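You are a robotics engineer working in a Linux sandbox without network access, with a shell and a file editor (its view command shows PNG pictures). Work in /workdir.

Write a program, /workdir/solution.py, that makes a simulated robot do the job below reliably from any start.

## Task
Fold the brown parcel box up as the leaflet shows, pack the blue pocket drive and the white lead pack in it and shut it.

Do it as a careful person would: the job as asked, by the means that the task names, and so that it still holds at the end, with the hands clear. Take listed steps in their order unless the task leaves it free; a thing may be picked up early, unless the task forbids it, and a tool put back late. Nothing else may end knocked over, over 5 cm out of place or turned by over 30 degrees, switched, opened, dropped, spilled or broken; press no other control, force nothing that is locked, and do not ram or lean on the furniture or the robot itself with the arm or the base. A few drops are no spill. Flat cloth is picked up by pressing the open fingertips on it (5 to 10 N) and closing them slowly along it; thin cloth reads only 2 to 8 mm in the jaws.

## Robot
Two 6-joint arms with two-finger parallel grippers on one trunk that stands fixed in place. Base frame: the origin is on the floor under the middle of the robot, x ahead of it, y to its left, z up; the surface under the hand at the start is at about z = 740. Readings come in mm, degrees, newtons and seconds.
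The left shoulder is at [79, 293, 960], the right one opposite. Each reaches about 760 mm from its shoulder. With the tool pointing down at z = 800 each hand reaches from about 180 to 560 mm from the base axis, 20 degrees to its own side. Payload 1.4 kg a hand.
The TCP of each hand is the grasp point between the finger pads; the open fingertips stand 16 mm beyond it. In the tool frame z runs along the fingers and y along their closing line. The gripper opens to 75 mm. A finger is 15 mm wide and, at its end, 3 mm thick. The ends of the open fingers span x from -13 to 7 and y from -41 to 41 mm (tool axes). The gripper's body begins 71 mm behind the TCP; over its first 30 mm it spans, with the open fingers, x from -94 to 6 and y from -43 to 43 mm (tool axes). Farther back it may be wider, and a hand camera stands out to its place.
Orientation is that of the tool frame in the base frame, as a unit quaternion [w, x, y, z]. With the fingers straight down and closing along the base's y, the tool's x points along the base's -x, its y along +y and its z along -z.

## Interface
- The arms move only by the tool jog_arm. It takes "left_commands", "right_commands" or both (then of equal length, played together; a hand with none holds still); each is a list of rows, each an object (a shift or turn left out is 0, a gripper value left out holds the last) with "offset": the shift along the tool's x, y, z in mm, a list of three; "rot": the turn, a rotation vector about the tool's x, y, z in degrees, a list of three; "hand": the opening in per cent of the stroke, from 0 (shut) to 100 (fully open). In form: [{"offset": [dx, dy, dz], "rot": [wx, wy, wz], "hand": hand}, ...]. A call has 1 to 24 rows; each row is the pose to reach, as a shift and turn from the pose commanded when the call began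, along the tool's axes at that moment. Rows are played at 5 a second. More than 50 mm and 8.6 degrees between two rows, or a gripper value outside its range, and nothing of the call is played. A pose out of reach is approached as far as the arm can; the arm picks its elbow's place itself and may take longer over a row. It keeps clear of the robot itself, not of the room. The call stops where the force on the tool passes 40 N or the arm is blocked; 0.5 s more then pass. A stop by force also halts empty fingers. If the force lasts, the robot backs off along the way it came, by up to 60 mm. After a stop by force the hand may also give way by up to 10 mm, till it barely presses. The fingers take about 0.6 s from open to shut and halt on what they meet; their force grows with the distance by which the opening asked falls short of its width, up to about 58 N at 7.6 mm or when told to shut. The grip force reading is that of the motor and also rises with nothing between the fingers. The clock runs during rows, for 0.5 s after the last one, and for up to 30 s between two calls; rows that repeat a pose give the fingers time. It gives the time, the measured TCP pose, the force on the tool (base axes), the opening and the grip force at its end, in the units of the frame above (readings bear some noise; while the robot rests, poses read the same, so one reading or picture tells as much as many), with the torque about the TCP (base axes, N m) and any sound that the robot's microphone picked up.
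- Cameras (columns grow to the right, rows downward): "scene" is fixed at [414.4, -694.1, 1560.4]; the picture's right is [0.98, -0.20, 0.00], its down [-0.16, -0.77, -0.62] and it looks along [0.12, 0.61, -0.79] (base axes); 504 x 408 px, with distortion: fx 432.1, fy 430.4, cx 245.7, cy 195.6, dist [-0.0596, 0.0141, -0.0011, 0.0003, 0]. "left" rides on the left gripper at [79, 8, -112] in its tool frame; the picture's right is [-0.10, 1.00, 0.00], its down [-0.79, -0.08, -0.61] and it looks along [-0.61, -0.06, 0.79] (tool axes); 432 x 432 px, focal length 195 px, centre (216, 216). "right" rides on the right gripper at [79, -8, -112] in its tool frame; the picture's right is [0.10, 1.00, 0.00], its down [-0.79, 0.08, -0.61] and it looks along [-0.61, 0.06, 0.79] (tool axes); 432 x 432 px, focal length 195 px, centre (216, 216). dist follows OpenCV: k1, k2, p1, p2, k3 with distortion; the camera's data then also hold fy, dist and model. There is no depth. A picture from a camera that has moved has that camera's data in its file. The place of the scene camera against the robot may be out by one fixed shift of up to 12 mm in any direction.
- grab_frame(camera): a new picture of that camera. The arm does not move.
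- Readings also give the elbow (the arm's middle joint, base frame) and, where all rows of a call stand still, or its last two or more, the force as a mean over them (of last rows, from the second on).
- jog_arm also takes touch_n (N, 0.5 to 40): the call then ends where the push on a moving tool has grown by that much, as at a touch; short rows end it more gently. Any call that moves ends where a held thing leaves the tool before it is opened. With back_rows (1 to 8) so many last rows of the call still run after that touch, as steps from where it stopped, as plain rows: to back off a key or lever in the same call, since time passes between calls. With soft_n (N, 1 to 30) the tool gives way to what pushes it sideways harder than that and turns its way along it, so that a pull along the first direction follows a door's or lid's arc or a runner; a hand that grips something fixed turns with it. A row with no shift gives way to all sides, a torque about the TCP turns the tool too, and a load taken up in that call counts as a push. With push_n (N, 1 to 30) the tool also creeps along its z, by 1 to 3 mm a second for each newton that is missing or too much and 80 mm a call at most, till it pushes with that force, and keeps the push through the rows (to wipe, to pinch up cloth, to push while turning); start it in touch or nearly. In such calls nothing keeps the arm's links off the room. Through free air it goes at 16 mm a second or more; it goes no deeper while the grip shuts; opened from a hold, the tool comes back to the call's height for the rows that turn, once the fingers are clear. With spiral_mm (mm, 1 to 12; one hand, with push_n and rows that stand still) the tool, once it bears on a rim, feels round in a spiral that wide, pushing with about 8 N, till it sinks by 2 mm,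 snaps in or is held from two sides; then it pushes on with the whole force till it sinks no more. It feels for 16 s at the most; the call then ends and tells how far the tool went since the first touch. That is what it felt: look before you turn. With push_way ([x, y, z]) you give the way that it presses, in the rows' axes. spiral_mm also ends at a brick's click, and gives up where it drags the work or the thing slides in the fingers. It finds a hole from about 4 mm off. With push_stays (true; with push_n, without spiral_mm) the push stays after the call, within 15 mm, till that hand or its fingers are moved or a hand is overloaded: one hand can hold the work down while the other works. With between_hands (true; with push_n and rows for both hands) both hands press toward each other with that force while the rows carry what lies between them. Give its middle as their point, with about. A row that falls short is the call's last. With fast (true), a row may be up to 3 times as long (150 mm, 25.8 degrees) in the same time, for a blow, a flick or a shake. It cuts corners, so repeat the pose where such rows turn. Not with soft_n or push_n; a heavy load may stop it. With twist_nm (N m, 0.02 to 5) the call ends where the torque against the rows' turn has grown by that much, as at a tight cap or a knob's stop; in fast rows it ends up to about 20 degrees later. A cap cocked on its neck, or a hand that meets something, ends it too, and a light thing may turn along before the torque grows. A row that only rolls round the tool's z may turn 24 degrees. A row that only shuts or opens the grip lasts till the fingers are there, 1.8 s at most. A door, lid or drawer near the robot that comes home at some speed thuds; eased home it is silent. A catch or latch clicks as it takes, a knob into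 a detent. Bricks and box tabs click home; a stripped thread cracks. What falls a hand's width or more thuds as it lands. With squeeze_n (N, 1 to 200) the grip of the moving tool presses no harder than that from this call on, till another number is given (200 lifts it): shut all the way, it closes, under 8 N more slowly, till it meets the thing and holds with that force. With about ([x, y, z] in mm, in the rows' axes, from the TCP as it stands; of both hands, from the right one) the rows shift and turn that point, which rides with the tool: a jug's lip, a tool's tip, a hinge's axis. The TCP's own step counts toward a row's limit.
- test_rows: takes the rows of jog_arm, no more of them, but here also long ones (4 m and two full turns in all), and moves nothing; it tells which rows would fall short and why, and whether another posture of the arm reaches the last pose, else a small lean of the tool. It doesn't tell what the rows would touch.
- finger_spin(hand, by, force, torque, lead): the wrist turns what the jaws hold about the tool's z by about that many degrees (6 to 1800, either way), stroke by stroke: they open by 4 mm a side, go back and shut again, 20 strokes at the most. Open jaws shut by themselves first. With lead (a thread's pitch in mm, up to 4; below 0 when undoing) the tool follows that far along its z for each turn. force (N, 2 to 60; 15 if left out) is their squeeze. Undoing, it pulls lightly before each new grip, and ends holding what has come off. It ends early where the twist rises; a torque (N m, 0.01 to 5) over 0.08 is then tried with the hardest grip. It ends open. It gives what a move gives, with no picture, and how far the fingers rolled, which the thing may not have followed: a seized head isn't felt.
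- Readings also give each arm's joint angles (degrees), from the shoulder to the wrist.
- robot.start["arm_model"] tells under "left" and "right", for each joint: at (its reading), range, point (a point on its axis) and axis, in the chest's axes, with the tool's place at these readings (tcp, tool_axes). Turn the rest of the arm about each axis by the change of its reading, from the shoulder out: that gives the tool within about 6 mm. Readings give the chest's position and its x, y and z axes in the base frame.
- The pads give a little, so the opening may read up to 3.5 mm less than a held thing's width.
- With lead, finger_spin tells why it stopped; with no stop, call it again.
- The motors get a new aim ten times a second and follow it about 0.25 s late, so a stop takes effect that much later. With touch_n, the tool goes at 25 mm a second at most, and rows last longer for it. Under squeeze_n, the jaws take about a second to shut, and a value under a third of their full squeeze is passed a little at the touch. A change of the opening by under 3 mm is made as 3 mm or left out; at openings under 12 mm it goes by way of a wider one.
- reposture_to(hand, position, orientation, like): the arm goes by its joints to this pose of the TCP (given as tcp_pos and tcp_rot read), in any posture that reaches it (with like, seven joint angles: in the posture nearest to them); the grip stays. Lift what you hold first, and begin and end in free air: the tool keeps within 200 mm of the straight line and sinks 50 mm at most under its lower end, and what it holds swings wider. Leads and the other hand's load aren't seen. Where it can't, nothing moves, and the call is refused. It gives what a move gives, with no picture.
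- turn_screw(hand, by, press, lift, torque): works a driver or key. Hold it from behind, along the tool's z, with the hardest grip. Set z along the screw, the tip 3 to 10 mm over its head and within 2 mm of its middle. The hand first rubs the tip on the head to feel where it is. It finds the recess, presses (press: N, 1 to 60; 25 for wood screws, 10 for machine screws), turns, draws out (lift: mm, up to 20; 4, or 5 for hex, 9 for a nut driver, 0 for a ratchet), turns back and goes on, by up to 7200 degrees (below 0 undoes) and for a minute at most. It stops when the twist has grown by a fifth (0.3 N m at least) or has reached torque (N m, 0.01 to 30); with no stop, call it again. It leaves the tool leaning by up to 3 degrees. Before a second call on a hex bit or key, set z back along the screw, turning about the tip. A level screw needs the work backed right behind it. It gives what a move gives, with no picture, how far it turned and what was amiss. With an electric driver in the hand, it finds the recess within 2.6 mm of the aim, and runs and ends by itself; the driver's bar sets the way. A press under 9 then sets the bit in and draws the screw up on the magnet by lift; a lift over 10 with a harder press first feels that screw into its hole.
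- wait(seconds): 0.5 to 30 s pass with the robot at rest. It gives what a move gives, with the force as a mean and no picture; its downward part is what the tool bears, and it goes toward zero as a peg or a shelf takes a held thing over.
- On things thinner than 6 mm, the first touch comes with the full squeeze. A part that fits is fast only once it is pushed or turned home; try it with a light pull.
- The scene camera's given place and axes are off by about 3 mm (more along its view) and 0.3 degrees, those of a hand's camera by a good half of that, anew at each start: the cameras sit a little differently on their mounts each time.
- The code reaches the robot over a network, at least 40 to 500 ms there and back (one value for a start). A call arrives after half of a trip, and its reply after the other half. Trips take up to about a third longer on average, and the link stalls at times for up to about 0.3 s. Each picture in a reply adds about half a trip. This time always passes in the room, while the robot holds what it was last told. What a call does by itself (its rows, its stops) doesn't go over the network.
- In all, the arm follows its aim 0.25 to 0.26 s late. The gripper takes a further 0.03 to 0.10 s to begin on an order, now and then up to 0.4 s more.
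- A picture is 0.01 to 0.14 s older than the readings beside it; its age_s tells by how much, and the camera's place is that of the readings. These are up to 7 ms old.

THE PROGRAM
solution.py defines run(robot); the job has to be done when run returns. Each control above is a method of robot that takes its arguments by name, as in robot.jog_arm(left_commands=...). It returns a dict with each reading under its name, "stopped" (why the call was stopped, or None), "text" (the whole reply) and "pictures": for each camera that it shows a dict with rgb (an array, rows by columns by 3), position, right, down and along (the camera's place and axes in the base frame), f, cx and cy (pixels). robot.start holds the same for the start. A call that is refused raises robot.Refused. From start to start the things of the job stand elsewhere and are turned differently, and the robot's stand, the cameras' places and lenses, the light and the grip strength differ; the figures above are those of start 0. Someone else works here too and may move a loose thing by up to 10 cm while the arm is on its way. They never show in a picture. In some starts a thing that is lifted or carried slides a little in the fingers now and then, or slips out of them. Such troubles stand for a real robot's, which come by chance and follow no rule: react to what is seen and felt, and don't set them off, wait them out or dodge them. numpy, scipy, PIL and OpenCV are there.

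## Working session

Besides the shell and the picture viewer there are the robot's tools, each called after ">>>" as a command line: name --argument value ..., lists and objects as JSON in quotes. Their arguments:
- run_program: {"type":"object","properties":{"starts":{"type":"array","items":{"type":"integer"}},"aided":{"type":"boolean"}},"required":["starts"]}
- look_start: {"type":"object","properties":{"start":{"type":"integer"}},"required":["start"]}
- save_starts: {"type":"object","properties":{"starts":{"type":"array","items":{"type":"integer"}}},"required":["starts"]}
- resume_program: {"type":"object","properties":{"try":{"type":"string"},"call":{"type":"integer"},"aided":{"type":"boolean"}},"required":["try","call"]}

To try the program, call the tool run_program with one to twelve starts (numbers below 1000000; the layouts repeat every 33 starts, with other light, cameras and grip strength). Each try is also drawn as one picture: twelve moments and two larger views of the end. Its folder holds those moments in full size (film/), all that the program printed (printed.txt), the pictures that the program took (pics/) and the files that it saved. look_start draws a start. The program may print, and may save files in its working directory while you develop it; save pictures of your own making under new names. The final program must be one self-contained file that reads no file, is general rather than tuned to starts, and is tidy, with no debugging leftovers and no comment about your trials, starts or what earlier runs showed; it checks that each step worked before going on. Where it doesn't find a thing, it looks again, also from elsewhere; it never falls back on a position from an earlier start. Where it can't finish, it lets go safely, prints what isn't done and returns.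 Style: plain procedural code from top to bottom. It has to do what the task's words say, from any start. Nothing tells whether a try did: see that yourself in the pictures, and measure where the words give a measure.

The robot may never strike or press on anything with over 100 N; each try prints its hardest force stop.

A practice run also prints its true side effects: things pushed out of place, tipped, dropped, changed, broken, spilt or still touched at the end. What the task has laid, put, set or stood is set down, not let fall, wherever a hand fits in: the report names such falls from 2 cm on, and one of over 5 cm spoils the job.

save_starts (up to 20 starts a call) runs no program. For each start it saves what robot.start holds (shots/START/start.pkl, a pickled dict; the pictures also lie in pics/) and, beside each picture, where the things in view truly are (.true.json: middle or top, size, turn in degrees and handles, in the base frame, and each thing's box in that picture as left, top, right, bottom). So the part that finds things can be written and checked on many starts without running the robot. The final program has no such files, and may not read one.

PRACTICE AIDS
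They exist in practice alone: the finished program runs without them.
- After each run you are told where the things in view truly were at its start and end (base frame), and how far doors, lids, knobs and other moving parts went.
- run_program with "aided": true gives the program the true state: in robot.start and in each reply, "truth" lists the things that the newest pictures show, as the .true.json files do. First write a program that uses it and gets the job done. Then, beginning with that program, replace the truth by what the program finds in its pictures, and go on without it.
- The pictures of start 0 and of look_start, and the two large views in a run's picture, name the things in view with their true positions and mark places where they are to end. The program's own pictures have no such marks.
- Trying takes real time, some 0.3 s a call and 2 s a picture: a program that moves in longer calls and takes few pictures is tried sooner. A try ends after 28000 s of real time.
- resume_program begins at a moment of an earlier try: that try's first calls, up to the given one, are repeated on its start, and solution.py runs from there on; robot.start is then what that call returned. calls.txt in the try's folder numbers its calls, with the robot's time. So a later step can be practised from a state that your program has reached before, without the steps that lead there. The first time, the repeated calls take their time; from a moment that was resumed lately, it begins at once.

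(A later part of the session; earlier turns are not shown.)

>>> run_program --starts '[37,55,46,47,48,50,51,52,54,56,57,59]' --aided true

```text
start 37: the program ran to its end; ended at 1084 s after 508 calls; force stops 0; side effects: none; picture: runs/075_start37/film.png
truly, at the start (base frame, mm): brown parcel box middle [347.0, -66.0, 741.0], turned -164.0 degrees; blue pocket drive middle [453.0, 267.0, 748.0], turned -146.0 degrees; brown parcel box inside top [348.0, -68.0, 743.0], turned -164.0 degrees; white lead pack middle [325.0, 302.0, 750.0], turned -8.0 degrees; brown parcel box right side middle [243.0, -95.0, 741.0], turned to 0.0 degrees (shut 90.0, open 0.0); brown parcel box right front ear middle [214.0, 8.0, 741.0], turned to -0.0 degrees (shut 90.0, open 0.0); brown parcel box front wall middle [318.0, 36.0, 741.0], turned to -0.0 degrees (shut 90.0, open 0.0); brown parcel box right back ear middle [271.0, -197.0, 741.0], turned to 0.0 degrees (shut 90.0, open 0.0); brown parcel box wall top middle [311.0, 63.0, 741.0], turned to -0.0 degrees (shut 90.0, open 0.0); brown parcel box back wall middle [376.0, -168.0, 741.0], turned to -0.0 degrees (shut 90.0, open 0.0); brown parcel box inner wall middle [303.0, 90.0, 741.0], turned to 0.0 degrees (shut 90.0, open 0.0); brown parcel box left side middle [452.0, -37.0, 741.0], turned to 0.0 degrees (shut 90.0, open 0.0); brown parcel box left front ear middle [423.0, 67.0, 741.0], turned to -0.0 degrees (shut 90.0, open 0.0); brown parcel box left back ear middle [480.0, -138.0, 741.0], turned to 0.0 degrees (shut 90.0, open 0.0); brown parcel box right lid wing middle [309.0, -295.0, 741.0], turned to 0.0 degrees (shut 90.0, open 0.0); brown parcel box lid middle [403.0, -266.0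, 741.0], turned to 0.0 degrees (shut 90.0, open 0.0)
truly, at the end (base frame, mm): brown parcel box back wall middle [362.0, -156.0, 766.0], turned to 87.4 degrees (shut 90.0, open 0.0); brown parcel box lid middle [365.0, -81.0, 792.0], turned to 91.6 degrees (shut 90.0, open 0.0); brown parcel box right lid wing middle [286.0, -74.0, 773.0], turned to 89.4 degrees (shut 90.0, open 0.0); brown parcel box right side middle [281.0, -70.0, 766.0], turned to 89.1 degrees (shut 90.0, open 0.0); brown parcel box left side middle [450.0, -77.0, 766.0], turned to 89.1 degrees (shut 90.0, open 0.0); brown parcel box wall top middle [369.0, 5.0, 791.0], turned to 87.6 degrees (shut 90.0, open 0.0); brown parcel box lid flap middle [368.0, -3.0, 773.0], turned to 87.9 degrees (shut 90.0, open 0.0); brown parcel box front wall middle [369.0, 8.0, 766.0], turned to 89.4 degrees (shut 90.0, open 0.0); ring binder middle [728.0, 410.0, 899.0], turned -90.0 degrees; ring binder middle [731.0, 325.0, 899.0], turned -90.0 degrees
truly, parts that move: brown parcel box right side turns from 90 (shut) to 0 (open) degrees: 0 at the start, 0 to 135.2 on the way, 89.1 at the end; brown parcel box right front ear turns from 90 (shut) to 0 (open) degrees: -0 at the start, -1.3 to 172 on the way, 89.6 at the end; brown parcel box front wall turns from 90 (shut) to 0 (open) degrees: -0 at the start, -0 to 94 on the way, 89.4 at the end; brown parcel box right back ear turns from 90 (shut) to 0 (open) degrees: 0 at the start, -1.4 to 172 on the way, 89.5 at the end; brown parcel box wall top turns from 90 (shut) to 0 (open) degrees: -0 at the start, -0.4 to 92.5 on the way, 87.6 at the end; brown parcel box back wall turns from 90 (shut) to 0 (open) degrees: -0 at the start, -0.5 to 90.6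 on the way, 87.4 at the end; brown parcel box inner wall turns from 90 (shut) to 0 (open) degrees: 0 at the start, -0.1 to 111.4 on the way, 91.6 at the end; brown parcel box left side turns from 90 (shut) to 0 (open) degrees: 0 at the start, 0 to 135.2 on the way, 89.1 at the end

start 55: the program ran to its end; ended at 1271 s after 605 calls; force stops 0; side effects: none; picture: runs/075_start55/film.png
truly, at the start (base frame, mm): brown parcel box middle [479.0, -118.0, 741.0], turned -150.0 degrees; blue pocket drive middle [664.0, 227.0, 748.0], turned -12.0 degrees; brown parcel box inside top [479.0, -120.0, 743.0], turned -150.0 degrees; white lead pack middle [643.0, 78.0, 750.0], turned -112.0 degrees; brown parcel box right side middle [384.0, -172.0, 741.0], turned to 0.0 degrees (shut 90.0, open 0.0); brown parcel box right front ear middle [331.0, -79.0, 741.0], turned to -0.0 degrees (shut 90.0, open 0.0); brown parcel box right back ear middle [437.0, -264.0, 741.0], turned to 0.0 degrees (shut 90.0, open 0.0); brown parcel box front wall middle [426.0, -26.0, 741.0], turned to -0.0 degrees (shut 90.0, open 0.0); brown parcel box wall top middle [412.0, -2.0, 741.0], turned to -0.0 degrees (shut 90.0, open 0.0); brown parcel box back wall middle [531.0, -210.0, 741.0], turned to -0.0 degrees (shut 90.0, open 0.0); brown parcel box inner wall middle [398.0, 22.0, 741.0], turned to 0.0 degrees (shut 90.0, open 0.0); brown parcel box right lid wing middle [498.0, -350.0, 741.0], turned to 0.0 degrees (shut 90.0, open 0.0); brown parcel box left side middle [573.0, -64.0, 741.0], turned to 0.0 degrees (shut 90.0, open 0.0); brown parcel box left front ear middle [519.0, 29.0, 741.0], turned to -0.0 degrees (shut 90.0, open 0.0); brown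 parcel box lid middle [582.0, -298.0, 741.0], turned to 0.0 degrees (shut 90.0, open 0.0); brown parcel box left back ear middle [625.0, -156.0, 741.0], turned to 0.0 degrees (shut 90.0, open 0.0)
truly, at the end (base frame, mm): brown parcel box back wall middle [442.0, -113.0, 766.0], turned to 87.1 degrees (shut 90.0, open 0.0); brown parcel box wall top middle [443.0, 48.0, 791.0], turned to 87.1 degrees (shut 90.0, open 0.0); brown parcel box right lid wing middle [365.0, -33.0, 778.0], turned to 93.9 degrees (shut 90.0, open 0.0); brown parcel box front wall middle [443.0, 52.0, 766.0], turned to 89.4 degrees (shut 90.0, open 0.0); brown parcel box right side middle [359.0, -30.0, 766.0], turned to 89.8 degrees (shut 90.0, open 0.0); brown parcel box lid flap middle [443.0, 40.0, 782.0], turned to 90.0 degrees (shut 90.0, open 0.0); brown parcel box lid middle [443.0, -38.0, 796.0], turned to 88.5 degrees (shut 90.0, open 0.0)
truly, parts that move: brown parcel box right side turns from 90 (shut) to 0 (open) degrees: 0 at the start, 0 to 135.1 on the way, 89.8 at the end; brown parcel box right front ear turns from 90 (shut) to 0 (open) degrees: -0 at the start, -1.3 to 172 on the way, 89.6 at the end; brown parcel box right back ear turns from 90 (shut) to 0 (open) degrees: 0 at the start, -1.3 to 172 on the way, 89.4 at the end; brown parcel box front wall turns from 90 (shut) to 0 (open) degrees: -0 at the start, -0 to 93.5 on the way, 89.4 at the end; brown parcel box wall top turns from 90 (shut) to 0 (open) degrees: -0 at the start, -0.2 to 93.5 on the way, 87.1 at the end; brown parcel box back wall turns from 90 (shut) to 0 (open) degrees: -0 at the start, -0.4 to 90.6 on the way, 87.1 at the end; brown parcel box inner wall turns from 90 (shut) to 0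 (open) degrees: 0 at the start, -0.1 to 110.1 on the way, 92 at the end; brown parcel box right lid wing turns from 90 (shut) to 0 (open) degrees: 0 at the start, 0 to 130.6 on the way, 93.9 at the end

start 46: the program ran to its end; ended at 78 s after 39 calls; force stops 0; side effects: none; picture: runs/075_start46/film.png
truly, at the start (base frame, mm): brown parcel box middle [508.0, -79.0, 741.0], turned 150.0 degrees; blue pocket drive middle [599.0, 201.0, 748.0], turned 130.0 degrees; brown parcel box inside top [507.0, -81.0, 743.0], turned 150.0 degrees; white lead pack middle [467.0, 229.0, 750.0], turned 126.0 degrees; brown parcel box right back ear middle [361.0, -116.0, 741.0], turned to 0.0 degrees (shut 90.0, open 0.0); brown parcel box right side middle [414.0, -25.0, 741.0], turned to 0.0 degrees (shut 90.0, open 0.0); brown parcel box right lid wing middle [318.0, -212.0, 741.0], turned to 0.0 degrees (shut 90.0, open 0.0); brown parcel box back wall middle [455.0, -171.0, 741.0], turned to -0.0 degrees (shut 90.0, open 0.0); brown parcel box lid middle [404.0, -259.0, 741.0], turned to 0.0 degrees (shut 90.0, open 0.0); brown parcel box right front ear middle [468.0, 68.0, 741.0], turned to -0.0 degrees (shut 90.0, open 0.0); brown parcel box lid flap middle [356.0, -342.0, 741.0], turned to 0.0 degrees (shut 90.0, open 0.0); brown parcel box left back ear middle [549.0, -225.0, 741.0], turned to 0.0 degrees (shut 90.0, open 0.0); brown parcel box front wall middle [561.0, 13.0, 741.0], turned to -0.0 degrees (shut 90.0, open 0.0); brown parcel box left lid wing middle [488.0, -311.0, 741.0], turned to 0.0 degrees (shut 90.0, open 0.0); brown parcel box left side middle [602.0, -134.0, 741.0], turned to 0.0 degrees (shut 90.0, open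 0.0); brown parcel box wall top middle [575.0, 37.0, 741.0], turned to -0.0 degrees (shut 90.0, open 0.0)
truly, at the end (base frame, mm): brown parcel box middle [508.0, -79.0, 741.0], turned 150.0 degrees; blue pocket drive middle [599.0, 201.0, 748.0], turned 130.0 degrees; white lead pack middle [467.0, 229.0, 750.0], turned 126.0 degrees; brown parcel box lid middle [404.0, -259.0, 741.0], turned to 0.0 degrees (shut 90.0, open 0.0); brown parcel box right lid wing middle [318.0, -212.0, 741.0], turned to 0.0 degrees (shut 90.0, open 0.0); brown parcel box back wall middle [455.0, -171.0, 741.0], turned to -0.0 degrees (shut 90.0, open 0.0); brown parcel box right back ear middle [361.0, -116.0, 741.0], turned to 0.0 degrees (shut 90.0, open 0.0); brown parcel box lid flap middle [356.0, -342.0, 741.0], turned to 0.0 degrees (shut 90.0, open 0.0); brown parcel box left lid wing middle [488.0, -311.0, 741.0], turned to 0.0 degrees (shut 90.0, open 0.0); brown parcel box left back ear middle [549.0, -225.0, 741.0], turned to 0.0 degrees (shut 90.0, open 0.0); brown parcel box right side middle [414.0, -25.0, 741.0], turned to 0.0 degrees (shut 90.0, open 0.0); brown parcel box left side middle [602.0, -134.0, 741.0], turned to 0.0 degrees (shut 90.0, open 0.0); brown parcel box front wall middle [561.0, 13.0, 741.0], turned to -0.0 degrees (shut 90.0, open 0.0); brown parcel box right front ear middle [468.0, 68.0, 741.0], turned to -0.0 degrees (shut 90.0, open 0.0); brown parcel box wall top middle [575.0, 37.0, 741.0], turned to -0.0 degrees (shut 90.0, open 0.0); brown parcel box left front ear middle [656.0, -40.0, 741.0], turned to -0.0 degrees (shut 90.0, open 0.0)
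truly, parts that move: brown parcel box right back ear turns from 90 (shut) to 0 (open) degrees: 0 at the start, 0 to 0 on the way, 0 at the end; brown parcel box right side turns from 90 (shut) to 0 (open) degrees: 0 at the start, 0 to 0 on the way, 0 at the end; brown parcel box right lid wing turns from 90 (shut) to 0 (open) degrees: 0 at the start, 0 to 0 on the way, 0 at the end; brown parcel box back wall turns from 90 (shut) to 0 (open) degrees: -0 at the start, -0 to -0 on the way, -0 at the end; brown parcel box lid turns from 90 (shut) to 0 (open) degrees: 0 at the start, 0 to 0 on the way, 0 at the end; brown parcel box right front ear turns from 90 (shut) to 0 (open) degrees: -0 at the start, -0 to -0 on the way, -0 at the end; brown parcel box lid flap turns from 90 (shut) to 0 (open) degrees: 0 at the start, 0 to 0 on the way, 0 at the end; brown parcel box left back ear turns from 90 (shut) to 0 (open) degrees: 0 at the start, 0 to 0 on the way, 0 at the end

start 47: the program ran to its end; ended at 981 s after 437 calls; force stops 0; side effects: none; picture: runs/075_start47/film.png
truly, at the start (base frame, mm): brown parcel box middle [457.0, -95.0, 741.0], turned -170.0 degrees; blue pocket drive middle [451.0, 251.0, 748.0], turned 68.0 degrees; brown parcel box inside top [458.0, -97.0, 743.0], turned -170.0 degrees; white lead pack middle [299.0, 215.0, 750.0], turned -19.0 degrees; brown parcel box right lid wing middle [396.0, -320.0, 741.0], turned to 0.0 degrees (shut 90.0, open 0.0); brown parcel box right back ear middle [368.0, -218.0, 741.0], turned to 0.0 degrees (shut 90.0, open 0.0); brown parcel box lid flap middle [509.0, -395.0, 741.0], turned to 0.0 degrees (shut 90.0, open 0.0); brown parcel box lid middle [493.0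, -300.0, 741.0], turned to 0.0 degrees (shut 90.0, open 0.0); brown parcel box back wall middle [475.0, -200.0, 741.0], turned to -0.0 degrees (shut 90.0, open 0.0); brown parcel box right side middle [350.0, -114.0, 741.0], turned to 0.0 degrees (shut 90.0, open 0.0); brown parcel box left lid wing middle [590.0, -286.0, 741.0], turned to 0.0 degrees (shut 90.0, open 0.0)
truly, at the end (base frame, mm): brown parcel box middle [400.0, -86.0, 741.0], turned -170.0 degrees; blue pocket drive middle [451.0, 251.0, 748.0], turned 68.0 degrees; brown parcel box inside top [400.0, -88.0, 743.0], turned -170.0 degrees; white lead pack middle [299.0, 215.0, 750.0], turned -19.0 degrees; brown parcel box right lid wing middle [353.0, -280.0, 822.0], turned to 90.8 degrees (shut 90.0, open 0.0); brown parcel box lid flap middle [444.0, -343.0, 862.0], turned to 47.5 degrees (shut 90.0, open 0.0); brown parcel box lid middle [432.0, -274.0, 804.0], turned to -0.1 degrees (shut 90.0, open 0.0); brown parcel box left lid wing middle [509.0, -254.0, 822.0], turned to 91.3 degrees (shut 90.0, open 0.0); brown parcel box right back ear middle [357.0, -171.0, 766.0], turned to 92.4 degrees (shut 90.0, open 0.0); brown parcel box back wall middle [417.0, -187.0, 754.0], turned to 30.0 degrees (shut 90.0, open 0.0); brown parcel box wall top middle [387.0, -8.0, 791.0], turned to 87.7 degrees (shut 90.0, open 0.0); brown parcel box front wall middle [386.0, -5.0, 766.0], turned to 89.4 degrees (shut 90.0, open 0.0); brown parcel box inner wall middle [388.0, -12.0, 767.0], turned to 91.4 degrees (shut 90.0, open 0.0); brown parcel box right side middle [317.0, -100.0, 766.0], turned to 89.1 degrees (shut 90.0, open 0.0); brown parcel box left back ear middle [469.0, -152.0, 766.0], turned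 to 92.6 degrees (shut 90.0, open 0.0); brown parcel box left side middle [483.0, -72.0, 766.0], turned to 89.1 degrees (shut 90.0, open 0.0)
truly, parts that move: brown parcel box right lid wing turns from 90 (shut) to 0 (open) degrees: 0 at the start, 0 to 132.2 on the way, 90.8 at the end; brown parcel box right back ear turns from 90 (shut) to 0 (open) degrees: 0 at the start, -1.3 to 172 on the way, 92.4 at the end; brown parcel box lid flap turns from 90 (shut) to 0 (open) degrees: 0 at the start, 0 to 116.7 on the way, 47.5 at the end; brown parcel box lid turns from 90 (shut) to 0 (open) degrees: 0 at the start, -0.3 to 5.4 on the way, -0.1 at the end; brown parcel box back wall turns from 90 (shut) to 0 (open) degrees: -0 at the start, -0.6 to 75 on the way, 30 at the end; brown parcel box right side turns from 90 (shut) to 0 (open) degrees: 0 at the start, 0 to 136.3 on the way, 89.1 at the end; brown parcel box left lid wing turns from 90 (shut) to 0 (open) degrees: 0 at the start, 0 to 134.9 on the way, 91.3 at the end; brown parcel box inner wall turns from 90 (shut) to 0 (open) degrees: 0 at the start, -0.1 to 111.4 on the way, 91.4 at the end

start 48: the program ran to its end; ended at 1034 s after 489 calls; force stops 0; side effects: none; picture: runs/075_start48/film.png
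truly, at the start (base frame, mm): brown parcel box middle [451.0, -101.0, 741.0], turned 128.0 degrees; blue pocket drive middle [459.0, 199.0, 748.0], turned -170.0 degrees; brown parcel box inside top [450.0, -102.0, 743.0], turned 128.0 degrees; white lead pack middle [337.0, 193.0, 750.0], turned 135.0 degrees; brown parcel box left lid wing middle [346.0, -308.0, 741.0], turned to 0.0 degrees (shut 90.0, open 0.0); brown parcel box lid flap middle [212.0, -288.0, 741.0], turned to 0.0 degrees (shut 90.0, open 0.0); brown parcel box right side middle [384.0, -15.0, 741.0], turned to 0.0 degrees (shut 90.0, open 0.0); brown parcel box right front ear middle [469.0, 51.0, 741.0], turned to -0.0 degrees (shut 90.0, open 0.0); brown parcel box lid middle [288.0, -228.0, 741.0], turned to -0.0 degrees (shut 90.0, open 0.0); brown parcel box right back ear middle [301.0, -80.0, 741.0], turned to 0.0 degrees (shut 90.0, open 0.0); brown parcel box left back ear middle [435.0, -251.0, 741.0], turned to 0.0 degrees (shut 90.0, open 0.0); brown parcel box right lid wing middle [225.0, -153.0, 741.0], turned to 0.0 degrees (shut 90.0, open 0.0); brown parcel box back wall middle [367.0, -166.0, 741.0], turned to -0.0 degrees (shut 90.0, open 0.0); brown parcel box front wall middle [535.0, -35.0, 741.0], turned to -0.0 degrees (shut 90.0, open 0.0); brown parcel box wall top middle [557.0, -18.0, 741.0], turned to -0.0 degrees (shut 90.0, open 0.0); brown parcel box inner wall middle [579.0, -1.0, 741.0], turned to 0.0 degrees (shut 90.0, open 0.0)
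truly, at the end (base frame, mm): brown parcel box back wall middle [385.0, -172.0, 766.0], turned to 87.3 degrees (shut 90.0, open 0.0); brown parcel box lid middle [394.0, -97.0, 792.0], turned to 91.8 degrees (shut 90.0, open 0.0); brown parcel box right lid wing middle [315.0, -84.0, 773.0], turned to 89.1 degrees (shut 90.0, open 0.0); brown parcel box right side middle [311.0, -80.0, 766.0], turned to 89.8 degrees (shut 90.0, open 0.0); brown parcel box left side middle [478.0, -100.0, 766.0], turned to 89.1 degrees (shut 90.0, open 0.0); brown parcel box lid flap middle [403.0, -20.0, 773.0], turned to 87.7 degrees (shut 90.0, open 0.0); brown parcel box wall top middle [404.0, -12.0, 791.0], turned to 88.0 degrees (shut 90.0, open 0.0); brown parcel box inner wall middle [403.0, -16.0, 767.0], turned to 91.2 degrees (shut 90.0, open 0.0); brown parcel box front wall middle [404.0, -9.0, 766.0], turned to 89.4 degrees (shut 90.0, open 0.0)
truly, parts that move: brown parcel box left lid wing turns from 90 (shut) to 0 (open) degrees: 0 at the start, 0 to 132.6 on the way, 89.1 at the end; brown parcel box lid flap turns from 90 (shut) to 0 (open) degrees: 0 at the start, 0 to 129 on the way, 87.7 at the end; brown parcel box right side turns from 90 (shut) to 0 (open) degrees: 0 at the start, 0 to 137.1 on the way, 89.8 at the end; brown parcel box right front ear turns from 90 (shut) to 0 (open) degrees: -0 at the start, -5.4 to 170.9 on the way, 89.6 at the end; brown parcel box lid turns from 90 (shut) to 0 (open) degrees: -0 at the start, -0.3 to 91.8 on the way, 91.8 at the end; brown parcel box right back ear turns from 90 (shut) to 0 (open) degrees: 0 at the start, -5.4 to 172 on the way, 89.4 at the end; brown parcel box left back ear turns from 90 (shut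) to 0 (open) degrees: 0 at the start, -3.1 to 172 on the way, 89.4 at the end; brown parcel box right lid wing turns from 90 (shut) to 0 (open) degrees: 0 at the start, 0 to 134 on the way, 89.1 at the end

start 50: the program ran to its end; ended at 1217 s after 582 calls; force stops 0; side effects: none; picture: runs/075_start50/film.png
truly, at the start (base frame, mm): brown parcel box middle [504.0, -127.0, 741.0], turned -156.0 degrees; blue pocket drive middle [554.0, 176.0, 748.0], turned 101.0 degrees; brown parcel box inside top [505.0, -129.0, 743.0], turned -156.0 degrees; white lead pack middle [464.0, 203.0, 750.0], turned -100.0 degrees; brown parcel box right front ear middle [361.0, -73.0, 741.0], turned to -0.0 degrees (shut 90.0, open 0.0); brown parcel box right side middle [405.0, -172.0, 741.0], turned to 0.0 degrees (shut 90.0, open 0.0); brown parcel box front wall middle [461.0, -30.0, 741.0], turned to -0.0 degrees (shut 90.0, open 0.0); brown parcel box right back ear middle [448.0, -268.0, 741.0], turned to 0.0 degrees (shut 90.0, open 0.0); brown parcel box wall top middle [449.0, -5.0, 741.0], turned to -0.0 degrees (shut 90.0, open 0.0); brown parcel box inner wall middle [438.0, 20.0, 741.0], turned to 0.0 degrees (shut 90.0, open 0.0); brown parcel box back wall middle [547.0, -224.0, 741.0], turned to -0.0 degrees (shut 90.0, open 0.0); brown parcel box right lid wing middle [500.0, -360.0, 741.0], turned to 0.0 degrees (shut 90.0, open 0.0); brown parcel box left front ear middle [559.0, 15.0, 741.0], turned to -0.0 degrees (shut 90.0, open 0.0); brown parcel box left side middle [603.0, -83.0, 741.0], turned to 0.0 degrees (shut 90.0, open 0.0); brown parcel box lid middle [588.0, -317.0, 741.0], turned to 0.0 degrees (shut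 90.0, open 0.0); brown parcel box left back ear middle [646.0, -180.0, 741.0], turned to 0.0 degrees (shut 90.0, open 0.0)
truly, at the end (base frame, mm): brown parcel box middle [385.0, -107.0, 741.0], turned 178.0 degrees; blue pocket drive middle [349.0, -104.0, 751.0], turned 88.0 degrees; brown parcel box inside top [385.0, -108.0, 743.0], turned 178.0 degrees; white lead pack middle [420.0, -115.0, 753.0], turned 88.0 degrees; brown parcel box lid flap middle [383.0, -170.0, 941.0], turned to 41.1 degrees (shut 90.0, open 0.0); brown parcel box lid middle [382.0, -202.0, 855.0], turned to 51.2 degrees (shut 90.0, open 0.0); brown parcel box wall top middle [387.0, -28.0, 791.0], turned to 86.2 degrees (shut 90.0, open 0.0); brown parcel box right lid wing middle [302.0, -181.0, 854.0], turned to 88.5 degrees (shut 90.0, open 0.0); brown parcel box left lid wing middle [462.0, -186.0, 854.0], turned to 88.5 degrees (shut 90.0, open 0.0); brown parcel box front wall middle [387.0, -25.0, 766.0], turned to 89.4 degrees (shut 90.0, open 0.0); brown parcel box inner wall middle [387.0, -32.0, 767.0], turned to 92.9 degrees (shut 90.0, open 0.0); brown parcel box back wall middle [382.0, -204.0, 761.0], turned to 51.2 degrees (shut 90.0, open 0.0); brown parcel box right back ear middle [325.0, -184.0, 766.0], turned to 88.7 degrees (shut 90.0, open 0.0); brown parcel box left back ear middle [439.0, -187.0, 766.0], turned to 88.9 degrees (shut 90.0, open 0.0); brown parcel box right side middle [300.0, -104.0, 766.0], turned to 89.1 degrees (shut 90.0, open 0.0); brown parcel box left side middle [469.0, -109.0, 766.0], turned to 89.1 degrees (shut 90.0, open 0.0)
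truly, parts that move: brown parcel box right front ear turns from 90 (shut) to 0 (open) degrees: -0 at the start, -1.3 to 172 on the way, 89.6 at the end; brown parcel box right side turns from 90 (shut) to 0 (open) degrees: 0 at the start, 0 to 135 on the way, 89.1 at the end; brown parcel box front wall turns from 90 (shut) to 0 (open) degrees: -0 at the start, -0 to 93.8 on the way, 89.4 at the end; brown parcel box right back ear turns from 90 (shut) to 0 (open) degrees: 0 at the start, -1.3 to 172 on the way, 88.7 at the end; brown parcel box wall top turns from 90 (shut) to 0 (open) degrees: -0 at the start, -0.2 to 93 on the way, 86.2 at the end; brown parcel box inner wall turns from 90 (shut) to 0 (open) degrees: 0 at the start, -0.1 to 108.1 on the way, 92.9 at the end; brown parcel box back wall turns from 90 (shut) to 0 (open) degrees: -0 at the start, -0.2 to 90.6 on the way, 51.2 at the end; brown parcel box right lid wing turns from 90 (shut) to 0 (open) degrees: 0 at the start, 0 to 137.9 on the way, 88.5 at the end

start 51: the program ran to its end; ended at 1117 s after 532 calls; force stops 0; side effects: none; picture: runs/075_start51/film.png
truly, at the start (base frame, mm): brown parcel box middle [501.0, -174.0, 741.0], turned 179.0 degrees; blue pocket drive middle [547.0, 110.0, 748.0], turned -161.0 degrees; brown parcel box inside top [501.0, -176.0, 743.0], turned 179.0 degrees; white lead pack middle [339.0, 83.0, 750.0], turned -26.0 degrees; brown parcel box right side middle [393.0, -172.0, 741.0], turned to 0.0 degrees (shut 90.0, open 0.0); brown parcel box right back ear middle [391.0, -278.0, 741.0], turned to 0.0 degrees (shut 90.0, open 0.0); brown parcel box right front ear middle [395.0, -65.0, 741.0], turned to -0.0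 degrees (shut 90.0, open 0.0); brown parcel box back wall middle [500.0, -280.0, 741.0], turned to -0.0 degrees (shut 90.0, open 0.0); brown parcel box right lid wing middle [399.0, -383.0, 741.0], turned to 0.0 degrees (shut 90.0, open 0.0); brown parcel box front wall middle [503.0, -68.0, 741.0], turned to -0.0 degrees (shut 90.0, open 0.0); brown parcel box wall top middle [504.0, -40.0, 741.0], turned to -0.0 degrees (shut 90.0, open 0.0); brown parcel box lid middle [498.0, -381.0, 741.0], turned to 0.0 degrees (shut 90.0, open 0.0); brown parcel box inner wall middle [504.0, -12.0, 741.0], turned to 0.0 degrees (shut 90.0, open 0.0); brown parcel box left side middle [610.0, -176.0, 741.0], turned to 0.0 degrees (shut 90.0, open 0.0); brown parcel box left back ear middle [608.0, -282.0, 741.0], turned to 0.0 degrees (shut 90.0, open 0.0); brown parcel box left front ear middle [612.0, -69.0, 741.0], turned to -0.0 degrees (shut 90.0, open 0.0)
truly, at the end (base frame, mm): brown parcel box back wall middle [383.0, -166.0, 766.0], turned to 88.1 degrees (shut 90.0, open 0.0); brown parcel box lid middle [390.0, -90.0, 790.0], turned to 92.0 degrees (shut 90.0, open 0.0); brown parcel box right lid wing middle [311.0, -80.0, 771.0], turned to 89.2 degrees (shut 90.0, open 0.0); brown parcel box right side middle [307.0, -76.0, 766.0], turned to 90.0 degrees (shut 90.0, open 0.0); brown parcel box left side middle [475.0, -92.0, 766.0], turned to 89.2 degrees (shut 90.0, open 0.0); brown parcel box wall top middle [398.0, -5.0, 791.0], turned to 88.5 degrees (shut 90.0, open 0.0); brown parcel box lid flap middle [397.0, -13.0, 770.0], turned to 87.8 degrees (shut 90.0, open 0.0); brown parcel box front wall middle [398.0, -2.0, 766.0], turned to 89.4 degrees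 (shut 90.0, open 0.0)
truly, parts that move: brown parcel box right side turns from 90 (shut) to 0 (open) degrees: 0 at the start, 0 to 136.7 on the way, 90 at the end; brown parcel box right back ear turns from 90 (shut) to 0 (open) degrees: 0 at the start, -1.7 to 172 on the way, 89.5 at the end; brown parcel box right front ear turns from 90 (shut) to 0 (open) degrees: -0 at the start, -1.7 to 172 on the way, 89.6 at the end; brown parcel box back wall turns from 90 (shut) to 0 (open) degrees: -0 at the start, -0.9 to 90.6 on the way, 88.1 at the end; brown parcel box right lid wing turns from 90 (shut) to 0 (open) degrees: 0 at the start, 0 to 135.1 on the way, 89.2 at the end; brown parcel box front wall turns from 90 (shut) to 0 (open) degrees: -0 at the start, -0.1 to 93.7 on the way, 89.4 at the end; brown parcel box wall top turns from 90 (shut) to 0 (open) degrees: -0 at the start, -0.3 to 92.7 on the way, 88.5 at the end; brown parcel box lid turns from 90 (shut) to 0 (open) degrees: 0 at the start, -0.5 to 92 on the way, 92 at the end

start 52: the program ran to its end; ended at 1112 s after 519 calls; force stops 0; side effects: none; picture: runs/075_start52/film.png
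truly, at the start (base frame, mm): brown parcel box middle [395.0, 33.0, 741.0], turned 153.0 degrees; blue pocket drive middle [544.0, 285.0, 748.0], turned -99.0 degrees; brown parcel box inside top [395.0, 31.0, 743.0], turned 153.0 degrees; white lead pack middle [310.0, 284.0, 750.0], turned 73.0 degrees; brown parcel box right front ear middle [347.0, 178.0, 741.0], turned to -0.0 degrees (shut 90.0, open 0.0); brown parcel box lid flap middle [258.0, -238.0, 741.0], turned to 0.0 degrees (shut 90.0, open 0.0); brown parcel box inner wall middle [469.0, 177.0, 741.0], turned to 0.0 degrees (shut 90.0, open 0.0); brown parcel box wall top middle [456.0, 152.0, 741.0], turned to 0.0 degrees (shut 90.0, open 0.0); brown parcel box left lid wing middle [388.0, -199.0, 741.0], turned to 0.0 degrees (shut 90.0, open 0.0); brown parcel box front wall middle [443.0, 128.0, 741.0], turned to -0.0 degrees (shut 90.0, open 0.0); brown parcel box lid middle [301.0, -152.0, 741.0], turned to -0.0 degrees (shut 90.0, open 0.0); brown parcel box right side middle [298.0, 82.0, 741.0], turned to 0.0 degrees (shut 90.0, open 0.0); brown parcel box right lid wing middle [212.0, -110.0, 741.0], turned to 0.0 degrees (shut 90.0, open 0.0); brown parcel box left front ear middle [541.0, 79.0, 742.0], turned to 0.0 degrees (shut 90.0, open 0.0); brown parcel box left back ear middle [444.0, -111.0, 741.0], turned to 0.0 degrees (shut 90.0, open 0.0); brown parcel box back wall middle [347.0, -62.0, 741.0], turned to -0.0 degrees (shut 90.0, open 0.0)
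truly, at the end (base frame, mm): brown parcel box back wall middle [381.0, -166.0, 766.0], turned to 87.2 degrees (shut 90.0, open 0.0); brown parcel box lid middle [388.0, -91.0, 795.0], turned to 89.6 degrees (shut 90.0, open 0.0); brown parcel box right lid wing middle [311.0, -80.0, 776.0], turned to 93.5 degrees (shut 90.0, open 0.0); brown parcel box right side middle [305.0, -76.0, 766.0], turned to 89.6 degrees (shut 90.0, open 0.0); brown parcel box left side middle [473.0, -91.0, 766.0], turned to 89.1 degrees (shut 90.0, open 0.0); brown parcel box lid flap middle [395.0, -14.0, 779.0], turned to 89.4 degrees (shut 90.0, open 0.0); brown parcel box wall top middle [396.0, -6.0, 791.0], turned to 88.1 degrees (shut 90.0, open 0.0); brown parcel box front wall middle [396.0, -2.0, 766.0], turned to 89.4 degrees (shut 90.0, open 0.0)
truly, parts that move: brown parcel box right front ear turns from 90 (shut) to 0 (open) degrees: -0 at the start, -0.8 to 172 on the way, 89.6 at the end; brown parcel box lid flap turns from 90 (shut) to 0 (open) degrees: 0 at the start, 0 to 134.3 on the way, 89.4 at the end; brown parcel box inner wall turns from 90 (shut) to 0 (open) degrees: 0 at the start, 0 to 110.7 on the way, 91.1 at the end; brown parcel box wall top turns from 90 (shut) to 0 (open) degrees: 0 at the start, -0.2 to 93.2 on the way, 88.1 at the end; brown parcel box left lid wing turns from 90 (shut) to 0 (open) degrees: 0 at the start, 0 to 134.3 on the way, 91 at the end; brown parcel box front wall turns from 90 (shut) to 0 (open) degrees: -0 at the start, -0 to 93.4 on the way, 89.4 at the end; brown parcel box lid turns from 90 (shut) to 0 (open) degrees: -0 at the start, -0.5 to 89.6 on the way, 89.6 at the end; brown parcel box right side turns from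 90 (shut) to 0 (open) degrees: 0 at the start, 0 to 134.6 on the way, 89.6 at the end

start 54: the program ran to its end; ended at 1353 s after 618 calls; force stops 2, the hardest at 40 N; side effects: bench ring binder was pushed out of place; picture: runs/075_start54/film.png
truly, at the start (base frame, mm): brown parcel box middle [362.0, -195.0, 741.0], turned -169.0 degrees; blue pocket drive middle [573.0, 36.0, 748.0], turned -12.0 degrees; brown parcel box inside top [363.0, -197.0, 743.0], turned -169.0 degrees; white lead pack middle [435.0, 114.0, 750.0], turned 129.0 degrees; brown parcel box back wall middle [383.0, -300.0, 741.0], turned to -0.0 degrees (shut 90.0, open 0.0); brown parcel box right back ear middle [276.0, -320.0, 741.0], turned to 0.0 degrees (shut 90.0, open 0.0); brown parcel box right side middle [256.0, -216.0, 741.0], turned to 0.0 degrees (shut 90.0, open 0.0); brown parcel box lid middle [402.0, -399.0, 741.0], turned to 0.0 degrees (shut 90.0, open 0.0); brown parcel box right lid wing middle [306.0, -421.0, 741.0], turned to 0.0 degrees (shut 90.0, open 0.0); brown parcel box left back ear middle [489.0, -278.0, 741.0], turned to 0.0 degrees (shut 90.0, open 0.0); brown parcel box left side middle [469.0, -174.0, 741.0], turned to 0.0 degrees (shut 90.0, open 0.0); brown parcel box front wall middle [342.0, -91.0, 741.0], turned to -0.0 degrees (shut 90.0, open 0.0); brown parcel box right front ear middle [235.0, -111.0, 741.0], turned to -0.0 degrees (shut 90.0, open 0.0); brown parcel box left lid wing middle [499.0, -383.0, 741.0], turned to 0.0 degrees (shut 90.0, open 0.0); brown parcel box wall top middle [336.0, -64.0, 741.0], turned to -0.0 degrees (shut 90.0, open 0.0); brown parcel box left front ear middle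 [448.0, -69.0, 741.0], turned to -0.0 degrees (shut 90.0, open 0.0)
truly, at the end (base frame, mm): brown parcel box middle [395.0, -10.0, 741.0], turned 171.0 degrees; blue pocket drive middle [364.0, 18.0, 751.0], turned -99.0 degrees; brown parcel box inside top [394.0, -12.0, 743.0], turned 171.0 degrees; white lead pack middle [432.0, 6.0, 753.0], turned 81.0 degrees; brown parcel box lid flap middle [383.0, -77.0, 938.0], turned to 59.6 degrees (shut 90.0, open 0.0); brown parcel box lid middle [378.0, -108.0, 856.0], turned to 47.8 degrees (shut 90.0, open 0.0); brown parcel box wall top middle [407.0, 67.0, 791.0], turned to 88.1 degrees (shut 90.0, open 0.0); brown parcel box right lid wing middle [303.0, -76.0, 856.0], turned to 89.3 degrees (shut 90.0, open 0.0); brown parcel box front wall middle [408.0, 71.0, 766.0], turned to 89.4 degrees (shut 90.0, open 0.0); brown parcel box left lid wing middle [460.0, -102.0, 856.0], turned to 89.0 degrees (shut 90.0, open 0.0); brown parcel box back wall middle [379.0, -106.0, 761.0], turned to 51.7 degrees (shut 90.0, open 0.0); brown parcel box right side middle [311.0, 4.0, 766.0], turned to 89.2 degrees (shut 90.0, open 0.0); brown parcel box left side middle [478.0, -24.0, 766.0], turned to 89.2 degrees (shut 90.0, open 0.0); brown parcel box right back ear middle [326.0, -79.0, 766.0], turned to 89.0 degrees (shut 90.0, open 0.0); brown parcel box left back ear middle [438.0, -97.0, 766.0], turned to 89.0 degrees (shut 90.0, open 0.0); ring binder middle [739.0, 228.0, 899.0], turned -74.0 degrees
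truly, parts that move: brown parcel box back wall turns from 90 (shut) to 0 (open) degrees: -0 at the start, -0.3 to 92.3 on the way, 51.7 at the end; brown parcel box right back ear turns from 90 (shut) to 0 (open) degrees: 0 at the start, -1.3 to 172 on the way, 89 at the end; brown parcel box right side turns from 90 (shut) to 0 (open) degrees: 0 at the start, 0 to 134.9 on the way, 89.2 at the end; brown parcel box lid turns from 90 (shut) to 0 (open) degrees: 0 at the start, -0.2 to 78.6 on the way, 47.8 at the end; brown parcel box right lid wing turns from 90 (shut) to 0 (open) degrees: 0 at the start, 0 to 137.4 on the way, 89.3 at the end; brown parcel box left back ear turns from 90 (shut) to 0 (open) degrees: 0 at the start, -1.9 to 172 on the way, 89 at the end; brown parcel box left side turns from 90 (shut) to 0 (open) degrees: 0 at the start, 0 to 134.4 on the way, 89.2 at the end; brown parcel box front wall turns from 90 (shut) to 0 (open) degrees: -0 at the start, -0 to 93.2 on the way, 89.4 at the end

start 56: the program ran to its end; ended at 1389 s after 598 calls; force stops 0; side effects: none; picture: runs/075_start56/film.png
truly, at the start (base frame, mm): brown parcel box middle [448.0, -139.0, 741.0], turned 173.0 degrees; blue pocket drive middle [579.0, 123.0, 748.0], turned -97.0 degrees; brown parcel box inside top [448.0, -141.0, 743.0], turned 173.0 degrees; white lead pack middle [355.0, 197.0, 750.0], turned 89.0 degrees; brown parcel box right lid wing middle [323.0, -336.0, 741.0], turned to 0.0 degrees (shut 90.0, open 0.0); brown parcel box lid flap middle [409.0, -441.0, 741.0], turned to 0.0 degrees (shut 90.0, open 0.0); brown parcel box lid middle [421.0, -345.0, 741.0], turned to 0.0 degrees (shut 90.0, open 0.0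); brown parcel box right back ear middle [327.0, -230.0, 741.0], turned to 0.0 degrees (shut 90.0, open 0.0); brown parcel box left lid wing middle [518.0, -361.0, 741.0], turned to 0.0 degrees (shut 90.0, open 0.0); brown parcel box back wall middle [434.0, -245.0, 741.0], turned to -0.0 degrees (shut 90.0, open 0.0); brown parcel box right side middle [340.0, -126.0, 741.0], turned to 0.0 degrees (shut 90.0, open 0.0); brown parcel box left back ear middle [542.0, -258.0, 741.0], turned to 0.0 degrees (shut 90.0, open 0.0)
truly, at the end (base frame, mm): brown parcel box back wall middle [392.0, -177.0, 766.0], turned to 87.3 degrees (shut 90.0, open 0.0); brown parcel box lid middle [404.0, -103.0, 793.0], turned to 90.8 degrees (shut 90.0, open 0.0); brown parcel box right side middle [322.0, -82.0, 766.0], turned to 89.7 degrees (shut 90.0, open 0.0); brown parcel box left side middle [488.0, -109.0, 766.0], turned to 89.1 degrees (shut 90.0, open 0.0); brown parcel box lid flap middle [416.0, -26.0, 776.0], turned to 88.5 degrees (shut 90.0, open 0.0); brown parcel box wall top middle [417.0, -18.0, 791.0], turned to 87.6 degrees (shut 90.0, open 0.0); brown parcel box front wall middle [418.0, -15.0, 766.0], turned to 89.4 degrees (shut 90.0, open 0.0)
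truly, parts that move: brown parcel box right lid wing turns from 90 (shut) to 0 (open) degrees: 0 at the start, 0 to 130.6 on the way, 89.2 at the end; brown parcel box lid flap turns from 90 (shut) to 0 (open) degrees: 0 at the start, 0 to 137.6 on the way, 88.5 at the end; brown parcel box lid turns from 90 (shut) to 0 (open) degrees: 0 at the start, -0.3 to 90.8 on the way, 90.8 at the end; brown parcel box right back ear turns from 90 (shut) to 0 (open) degrees: 0 at the start, -1 to 172 on the way, 89.4 at the end; brown parcel box left lid wing turns from 90 (shut) to 0 (open) degrees: 0 at the start, 0 to 137.8 on the way, 90.7 at the end; brown parcel box back wall turns from 90 (shut) to 0 (open) degrees: -0 at the start, -0.3 to 90.6 on the way, 87.3 at the end; brown parcel box right side turns from 90 (shut) to 0 (open) degrees: 0 at the start, 0 to 128.5 on the way, 89.7 at the end; brown parcel box left back ear turns from 90 (shut) to 0 (open) degrees: 0 at the start, -1.5 to 172 on the way, 89.4 at the end

start 57: the program ran to its end; ended at 1173 s after 547 calls; force stops 0; side effects: none; picture: runs/075_start57/film.png
truly, at the start (base frame, mm): brown parcel box middle [478.0, -90.0, 741.0], turned 146.0 degrees; blue pocket drive middle [496.0, 194.0, 748.0], turned -133.0 degrees; brown parcel box inside top [477.0, -91.0, 743.0], turned 146.0 degrees; white lead pack middle [371.0, 123.0, 750.0], turned -102.0 degrees; brown parcel box right back ear middle [329.0, -116.0, 741.0], turned to 0.0 degrees (shut 90.0, open 0.0); brown parcel box right lid wing middle [278.0, -208.0, 741.0], turned to 0.0 degrees (shut 90.0, open 0.0); brown parcel box back wall middle [418.0, -178.0, 741.0], turned to -0.0 degrees (shut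 90.0, open 0.0); brown parcel box right side middle [388.0, -29.0, 741.0], turned to 0.0 degrees (shut 90.0, open 0.0); brown parcel box lid middle [361.0, -261.0, 741.0], turned to 0.0 degrees (shut 90.0, open 0.0); brown parcel box lid flap middle [307.0, -341.0, 741.0], turned to 0.0 degrees (shut 90.0, open 0.0); brown parcel box left back ear middle [508.0, -238.0, 741.0], turned to 0.0 degrees (shut 90.0, open 0.0); brown parcel box right front ear middle [449.0, 60.0, 741.0], turned to -0.0 degrees (shut 90.0, open 0.0); brown parcel box left lid wing middle [440.0, -319.0, 741.0], turned to 0.0 degrees (shut 90.0, open 0.0); brown parcel box front wall middle [538.0, -2.0, 741.0], turned to -0.0 degrees (shut 90.0, open 0.0); brown parcel box left side middle [568.0, -151.0, 741.0], turned to 0.0 degrees (shut 90.0, open 0.0); brown parcel box wall top middle [553.0, 21.0, 741.0], turned to -0.0 degrees (shut 90.0, open 0.0)
truly, at the end (base frame, mm): brown parcel box back wall middle [386.0, -155.0, 766.0], turned to 87.2 degrees (shut 90.0, open 0.0); brown parcel box lid middle [385.0, -79.0, 794.0], turned to 90.0 degrees (shut 90.0, open 0.0); brown parcel box right lid wing middle [306.0, -76.0, 775.0], turned to 91.1 degrees (shut 90.0, open 0.0); brown parcel box right side middle [300.0, -73.0, 766.0], turned to 89.1 degrees (shut 90.0, open 0.0); brown parcel box left side middle [469.0, -71.0, 766.0], turned to 89.1 degrees (shut 90.0, open 0.0); brown parcel box wall top middle [384.0, 7.0, 791.0], turned to 87.7 degrees (shut 90.0, open 0.0); brown parcel box front wall middle [384.0, 10.0, 766.0], turned to 89.4 degrees (shut 90.0, open 0.0); brown parcel box lid flap middle [384.0, -2.0, 778.0], turned to 89.1 degrees (shut 90.0, open 0.0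)
truly, parts that move: brown parcel box right back ear turns from 90 (shut) to 0 (open) degrees: 0 at the start, -1.2 to 172 on the way, 89.4 at the end; brown parcel box right lid wing turns from 90 (shut) to 0 (open) degrees: 0 at the start, 0 to 134.5 on the way, 91.1 at the end; brown parcel box back wall turns from 90 (shut) to 0 (open) degrees: -0 at the start, -0.5 to 90.5 on the way, 87.2 at the end; brown parcel box right side turns from 90 (shut) to 0 (open) degrees: 0 at the start, 0 to 128.5 on the way, 89.1 at the end; brown parcel box lid turns from 90 (shut) to 0 (open) degrees: 0 at the start, -0.2 to 90 on the way, 90 at the end; brown parcel box lid flap turns from 90 (shut) to 0 (open) degrees: 0 at the start, 0 to 135.9 on the way, 89.1 at the end; brown parcel box left back ear turns from 90 (shut) to 0 (open) degrees: 0 at the start, -1.2 to 172 on the way, 89.4 at the end; brown parcel box right front ear turns from 90 (shut) to 0 (open) degrees: -0 at the start, -1.2 to 171.5 on the way, 89.6 at the end

start 59: the program ran to its end; ended at 1231 s after 552 calls; force stops 1, the hardest at 40 N; side effects: none; picture: runs/075_start59/film.png
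truly, at the start (base frame, mm): brown parcel box middle [415.0, -285.0, 741.0], turned 168.0 degrees; blue pocket drive middle [585.0, -8.0, 748.0], turned 94.0 degrees; brown parcel box inside top [414.0, -287.0, 743.0], turned 168.0 degrees; white lead pack middle [449.0, -2.0, 750.0], turned 145.0 degrees; brown parcel box right side middle [309.0, -262.0, 741.0], turned to 0.0 degrees (shut 90.0, open 0.0); brown parcel box right front ear middle [332.0, -157.0, 741.0], turned to -0.0 degrees (shut 90.0, open 0.0); brown parcel box right back ear middle [286.0, -365.0, 741.0], turned to 0.0 degrees (shut 90.0, open 0.0); brown parcel box front wall middle [437.0, -181.0, 741.0], turned to -0.0 degrees (shut 90.0, open 0.0); brown parcel box back wall middle [392.0, -389.0, 741.0], turned to -0.0 degrees (shut 90.0, open 0.0); brown parcel box wall top middle [443.0, -154.0, 741.0], turned to -0.0 degrees (shut 90.0, open 0.0); brown parcel box inner wall middle [449.0, -127.0, 741.0], turned to 0.0 degrees (shut 90.0, open 0.0); brown parcel box right lid wing middle [274.0, -469.0, 741.0], turned to 0.0 degrees (shut 90.0, open 0.0); brown parcel box left side middle [521.0, -308.0, 741.0], turned to 0.0 degrees (shut 90.0, open 0.0); brown parcel box left front ear middle [544.0, -203.0, 741.0], turned to -0.0 degrees (shut 90.0, open 0.0); brown parcel box lid middle [370.0, -487.0, 741.0], turned to 0.0 degrees (shut 90.0, open 0.0); brown parcel box left back ear middle [498.0, -411.0, 741.0], turned to 0.0 degrees (shut 90.0, open 0.0)
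truly, at the end (base frame, mm): brown parcel box back wall middle [353.0, -168.0, 766.0], turned to 87.2 degrees (shut 90.0, open 0.0); brown parcel box lid middle [358.0, -93.0, 794.0], turned to 90.3 degrees (shut 90.0, open 0.0); brown parcel box right side middle [275.0, -80.0, 766.0], turned to 89.5 degrees (shut 90.0, open 0.0); brown parcel box left side middle [443.0, -91.0, 766.0], turned to 89.0 degrees (shut 90.0, open 0.0); brown parcel box lid flap middle [363.0, -15.0, 777.0], turned to 88.9 degrees (shut 90.0, open 0.0); brown parcel box wall top middle [364.0, -7.0, 791.0], turned to 86.7 degrees (shut 90.0, open 0.0); brown parcel box front wall middle [364.0, -4.0, 766.0], turned to 89.4 degrees (shut 90.0, open 0.0); leaflet middle [717.0, -334.0, 873.0], turned -85.0 degrees
truly, parts that move: brown parcel box right side turns from 90 (shut) to 0 (open) degrees: 0 at the start, 0 to 134.3 on the way, 89.5 at the end; brown parcel box right front ear turns from 90 (shut) to 0 (open) degrees: -0 at the start, -0.6 to 170.6 on the way, 89.6 at the end; brown parcel box right back ear turns from 90 (shut) to 0 (open) degrees: 0 at the start, -0.6 to 171.1 on the way, 89.4 at the end; brown parcel box front wall turns from 90 (shut) to 0 (open) degrees: -0 at the start, -0 to 93.7 on the way, 89.4 at the end; brown parcel box back wall turns from 90 (shut) to 0 (open) degrees: -0 at the start, -0.6 to 90.5 on the way, 87.2 at the end; brown parcel box wall top turns from 90 (shut) to 0 (open) degrees: -0 at the start, -0.3 to 93.7 on the way, 86.7 at the end; brown parcel box inner wall turns from 90 (shut) to 0 (open) degrees: 0 at the start, 0 to 111.5 on the way, 92.5 at the end; brown parcel box right lid wing turns from 90 (shut) to 0 (open)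 degrees: 0 at the start, 0 to 136.3 on the way, 90.2 at the end
```

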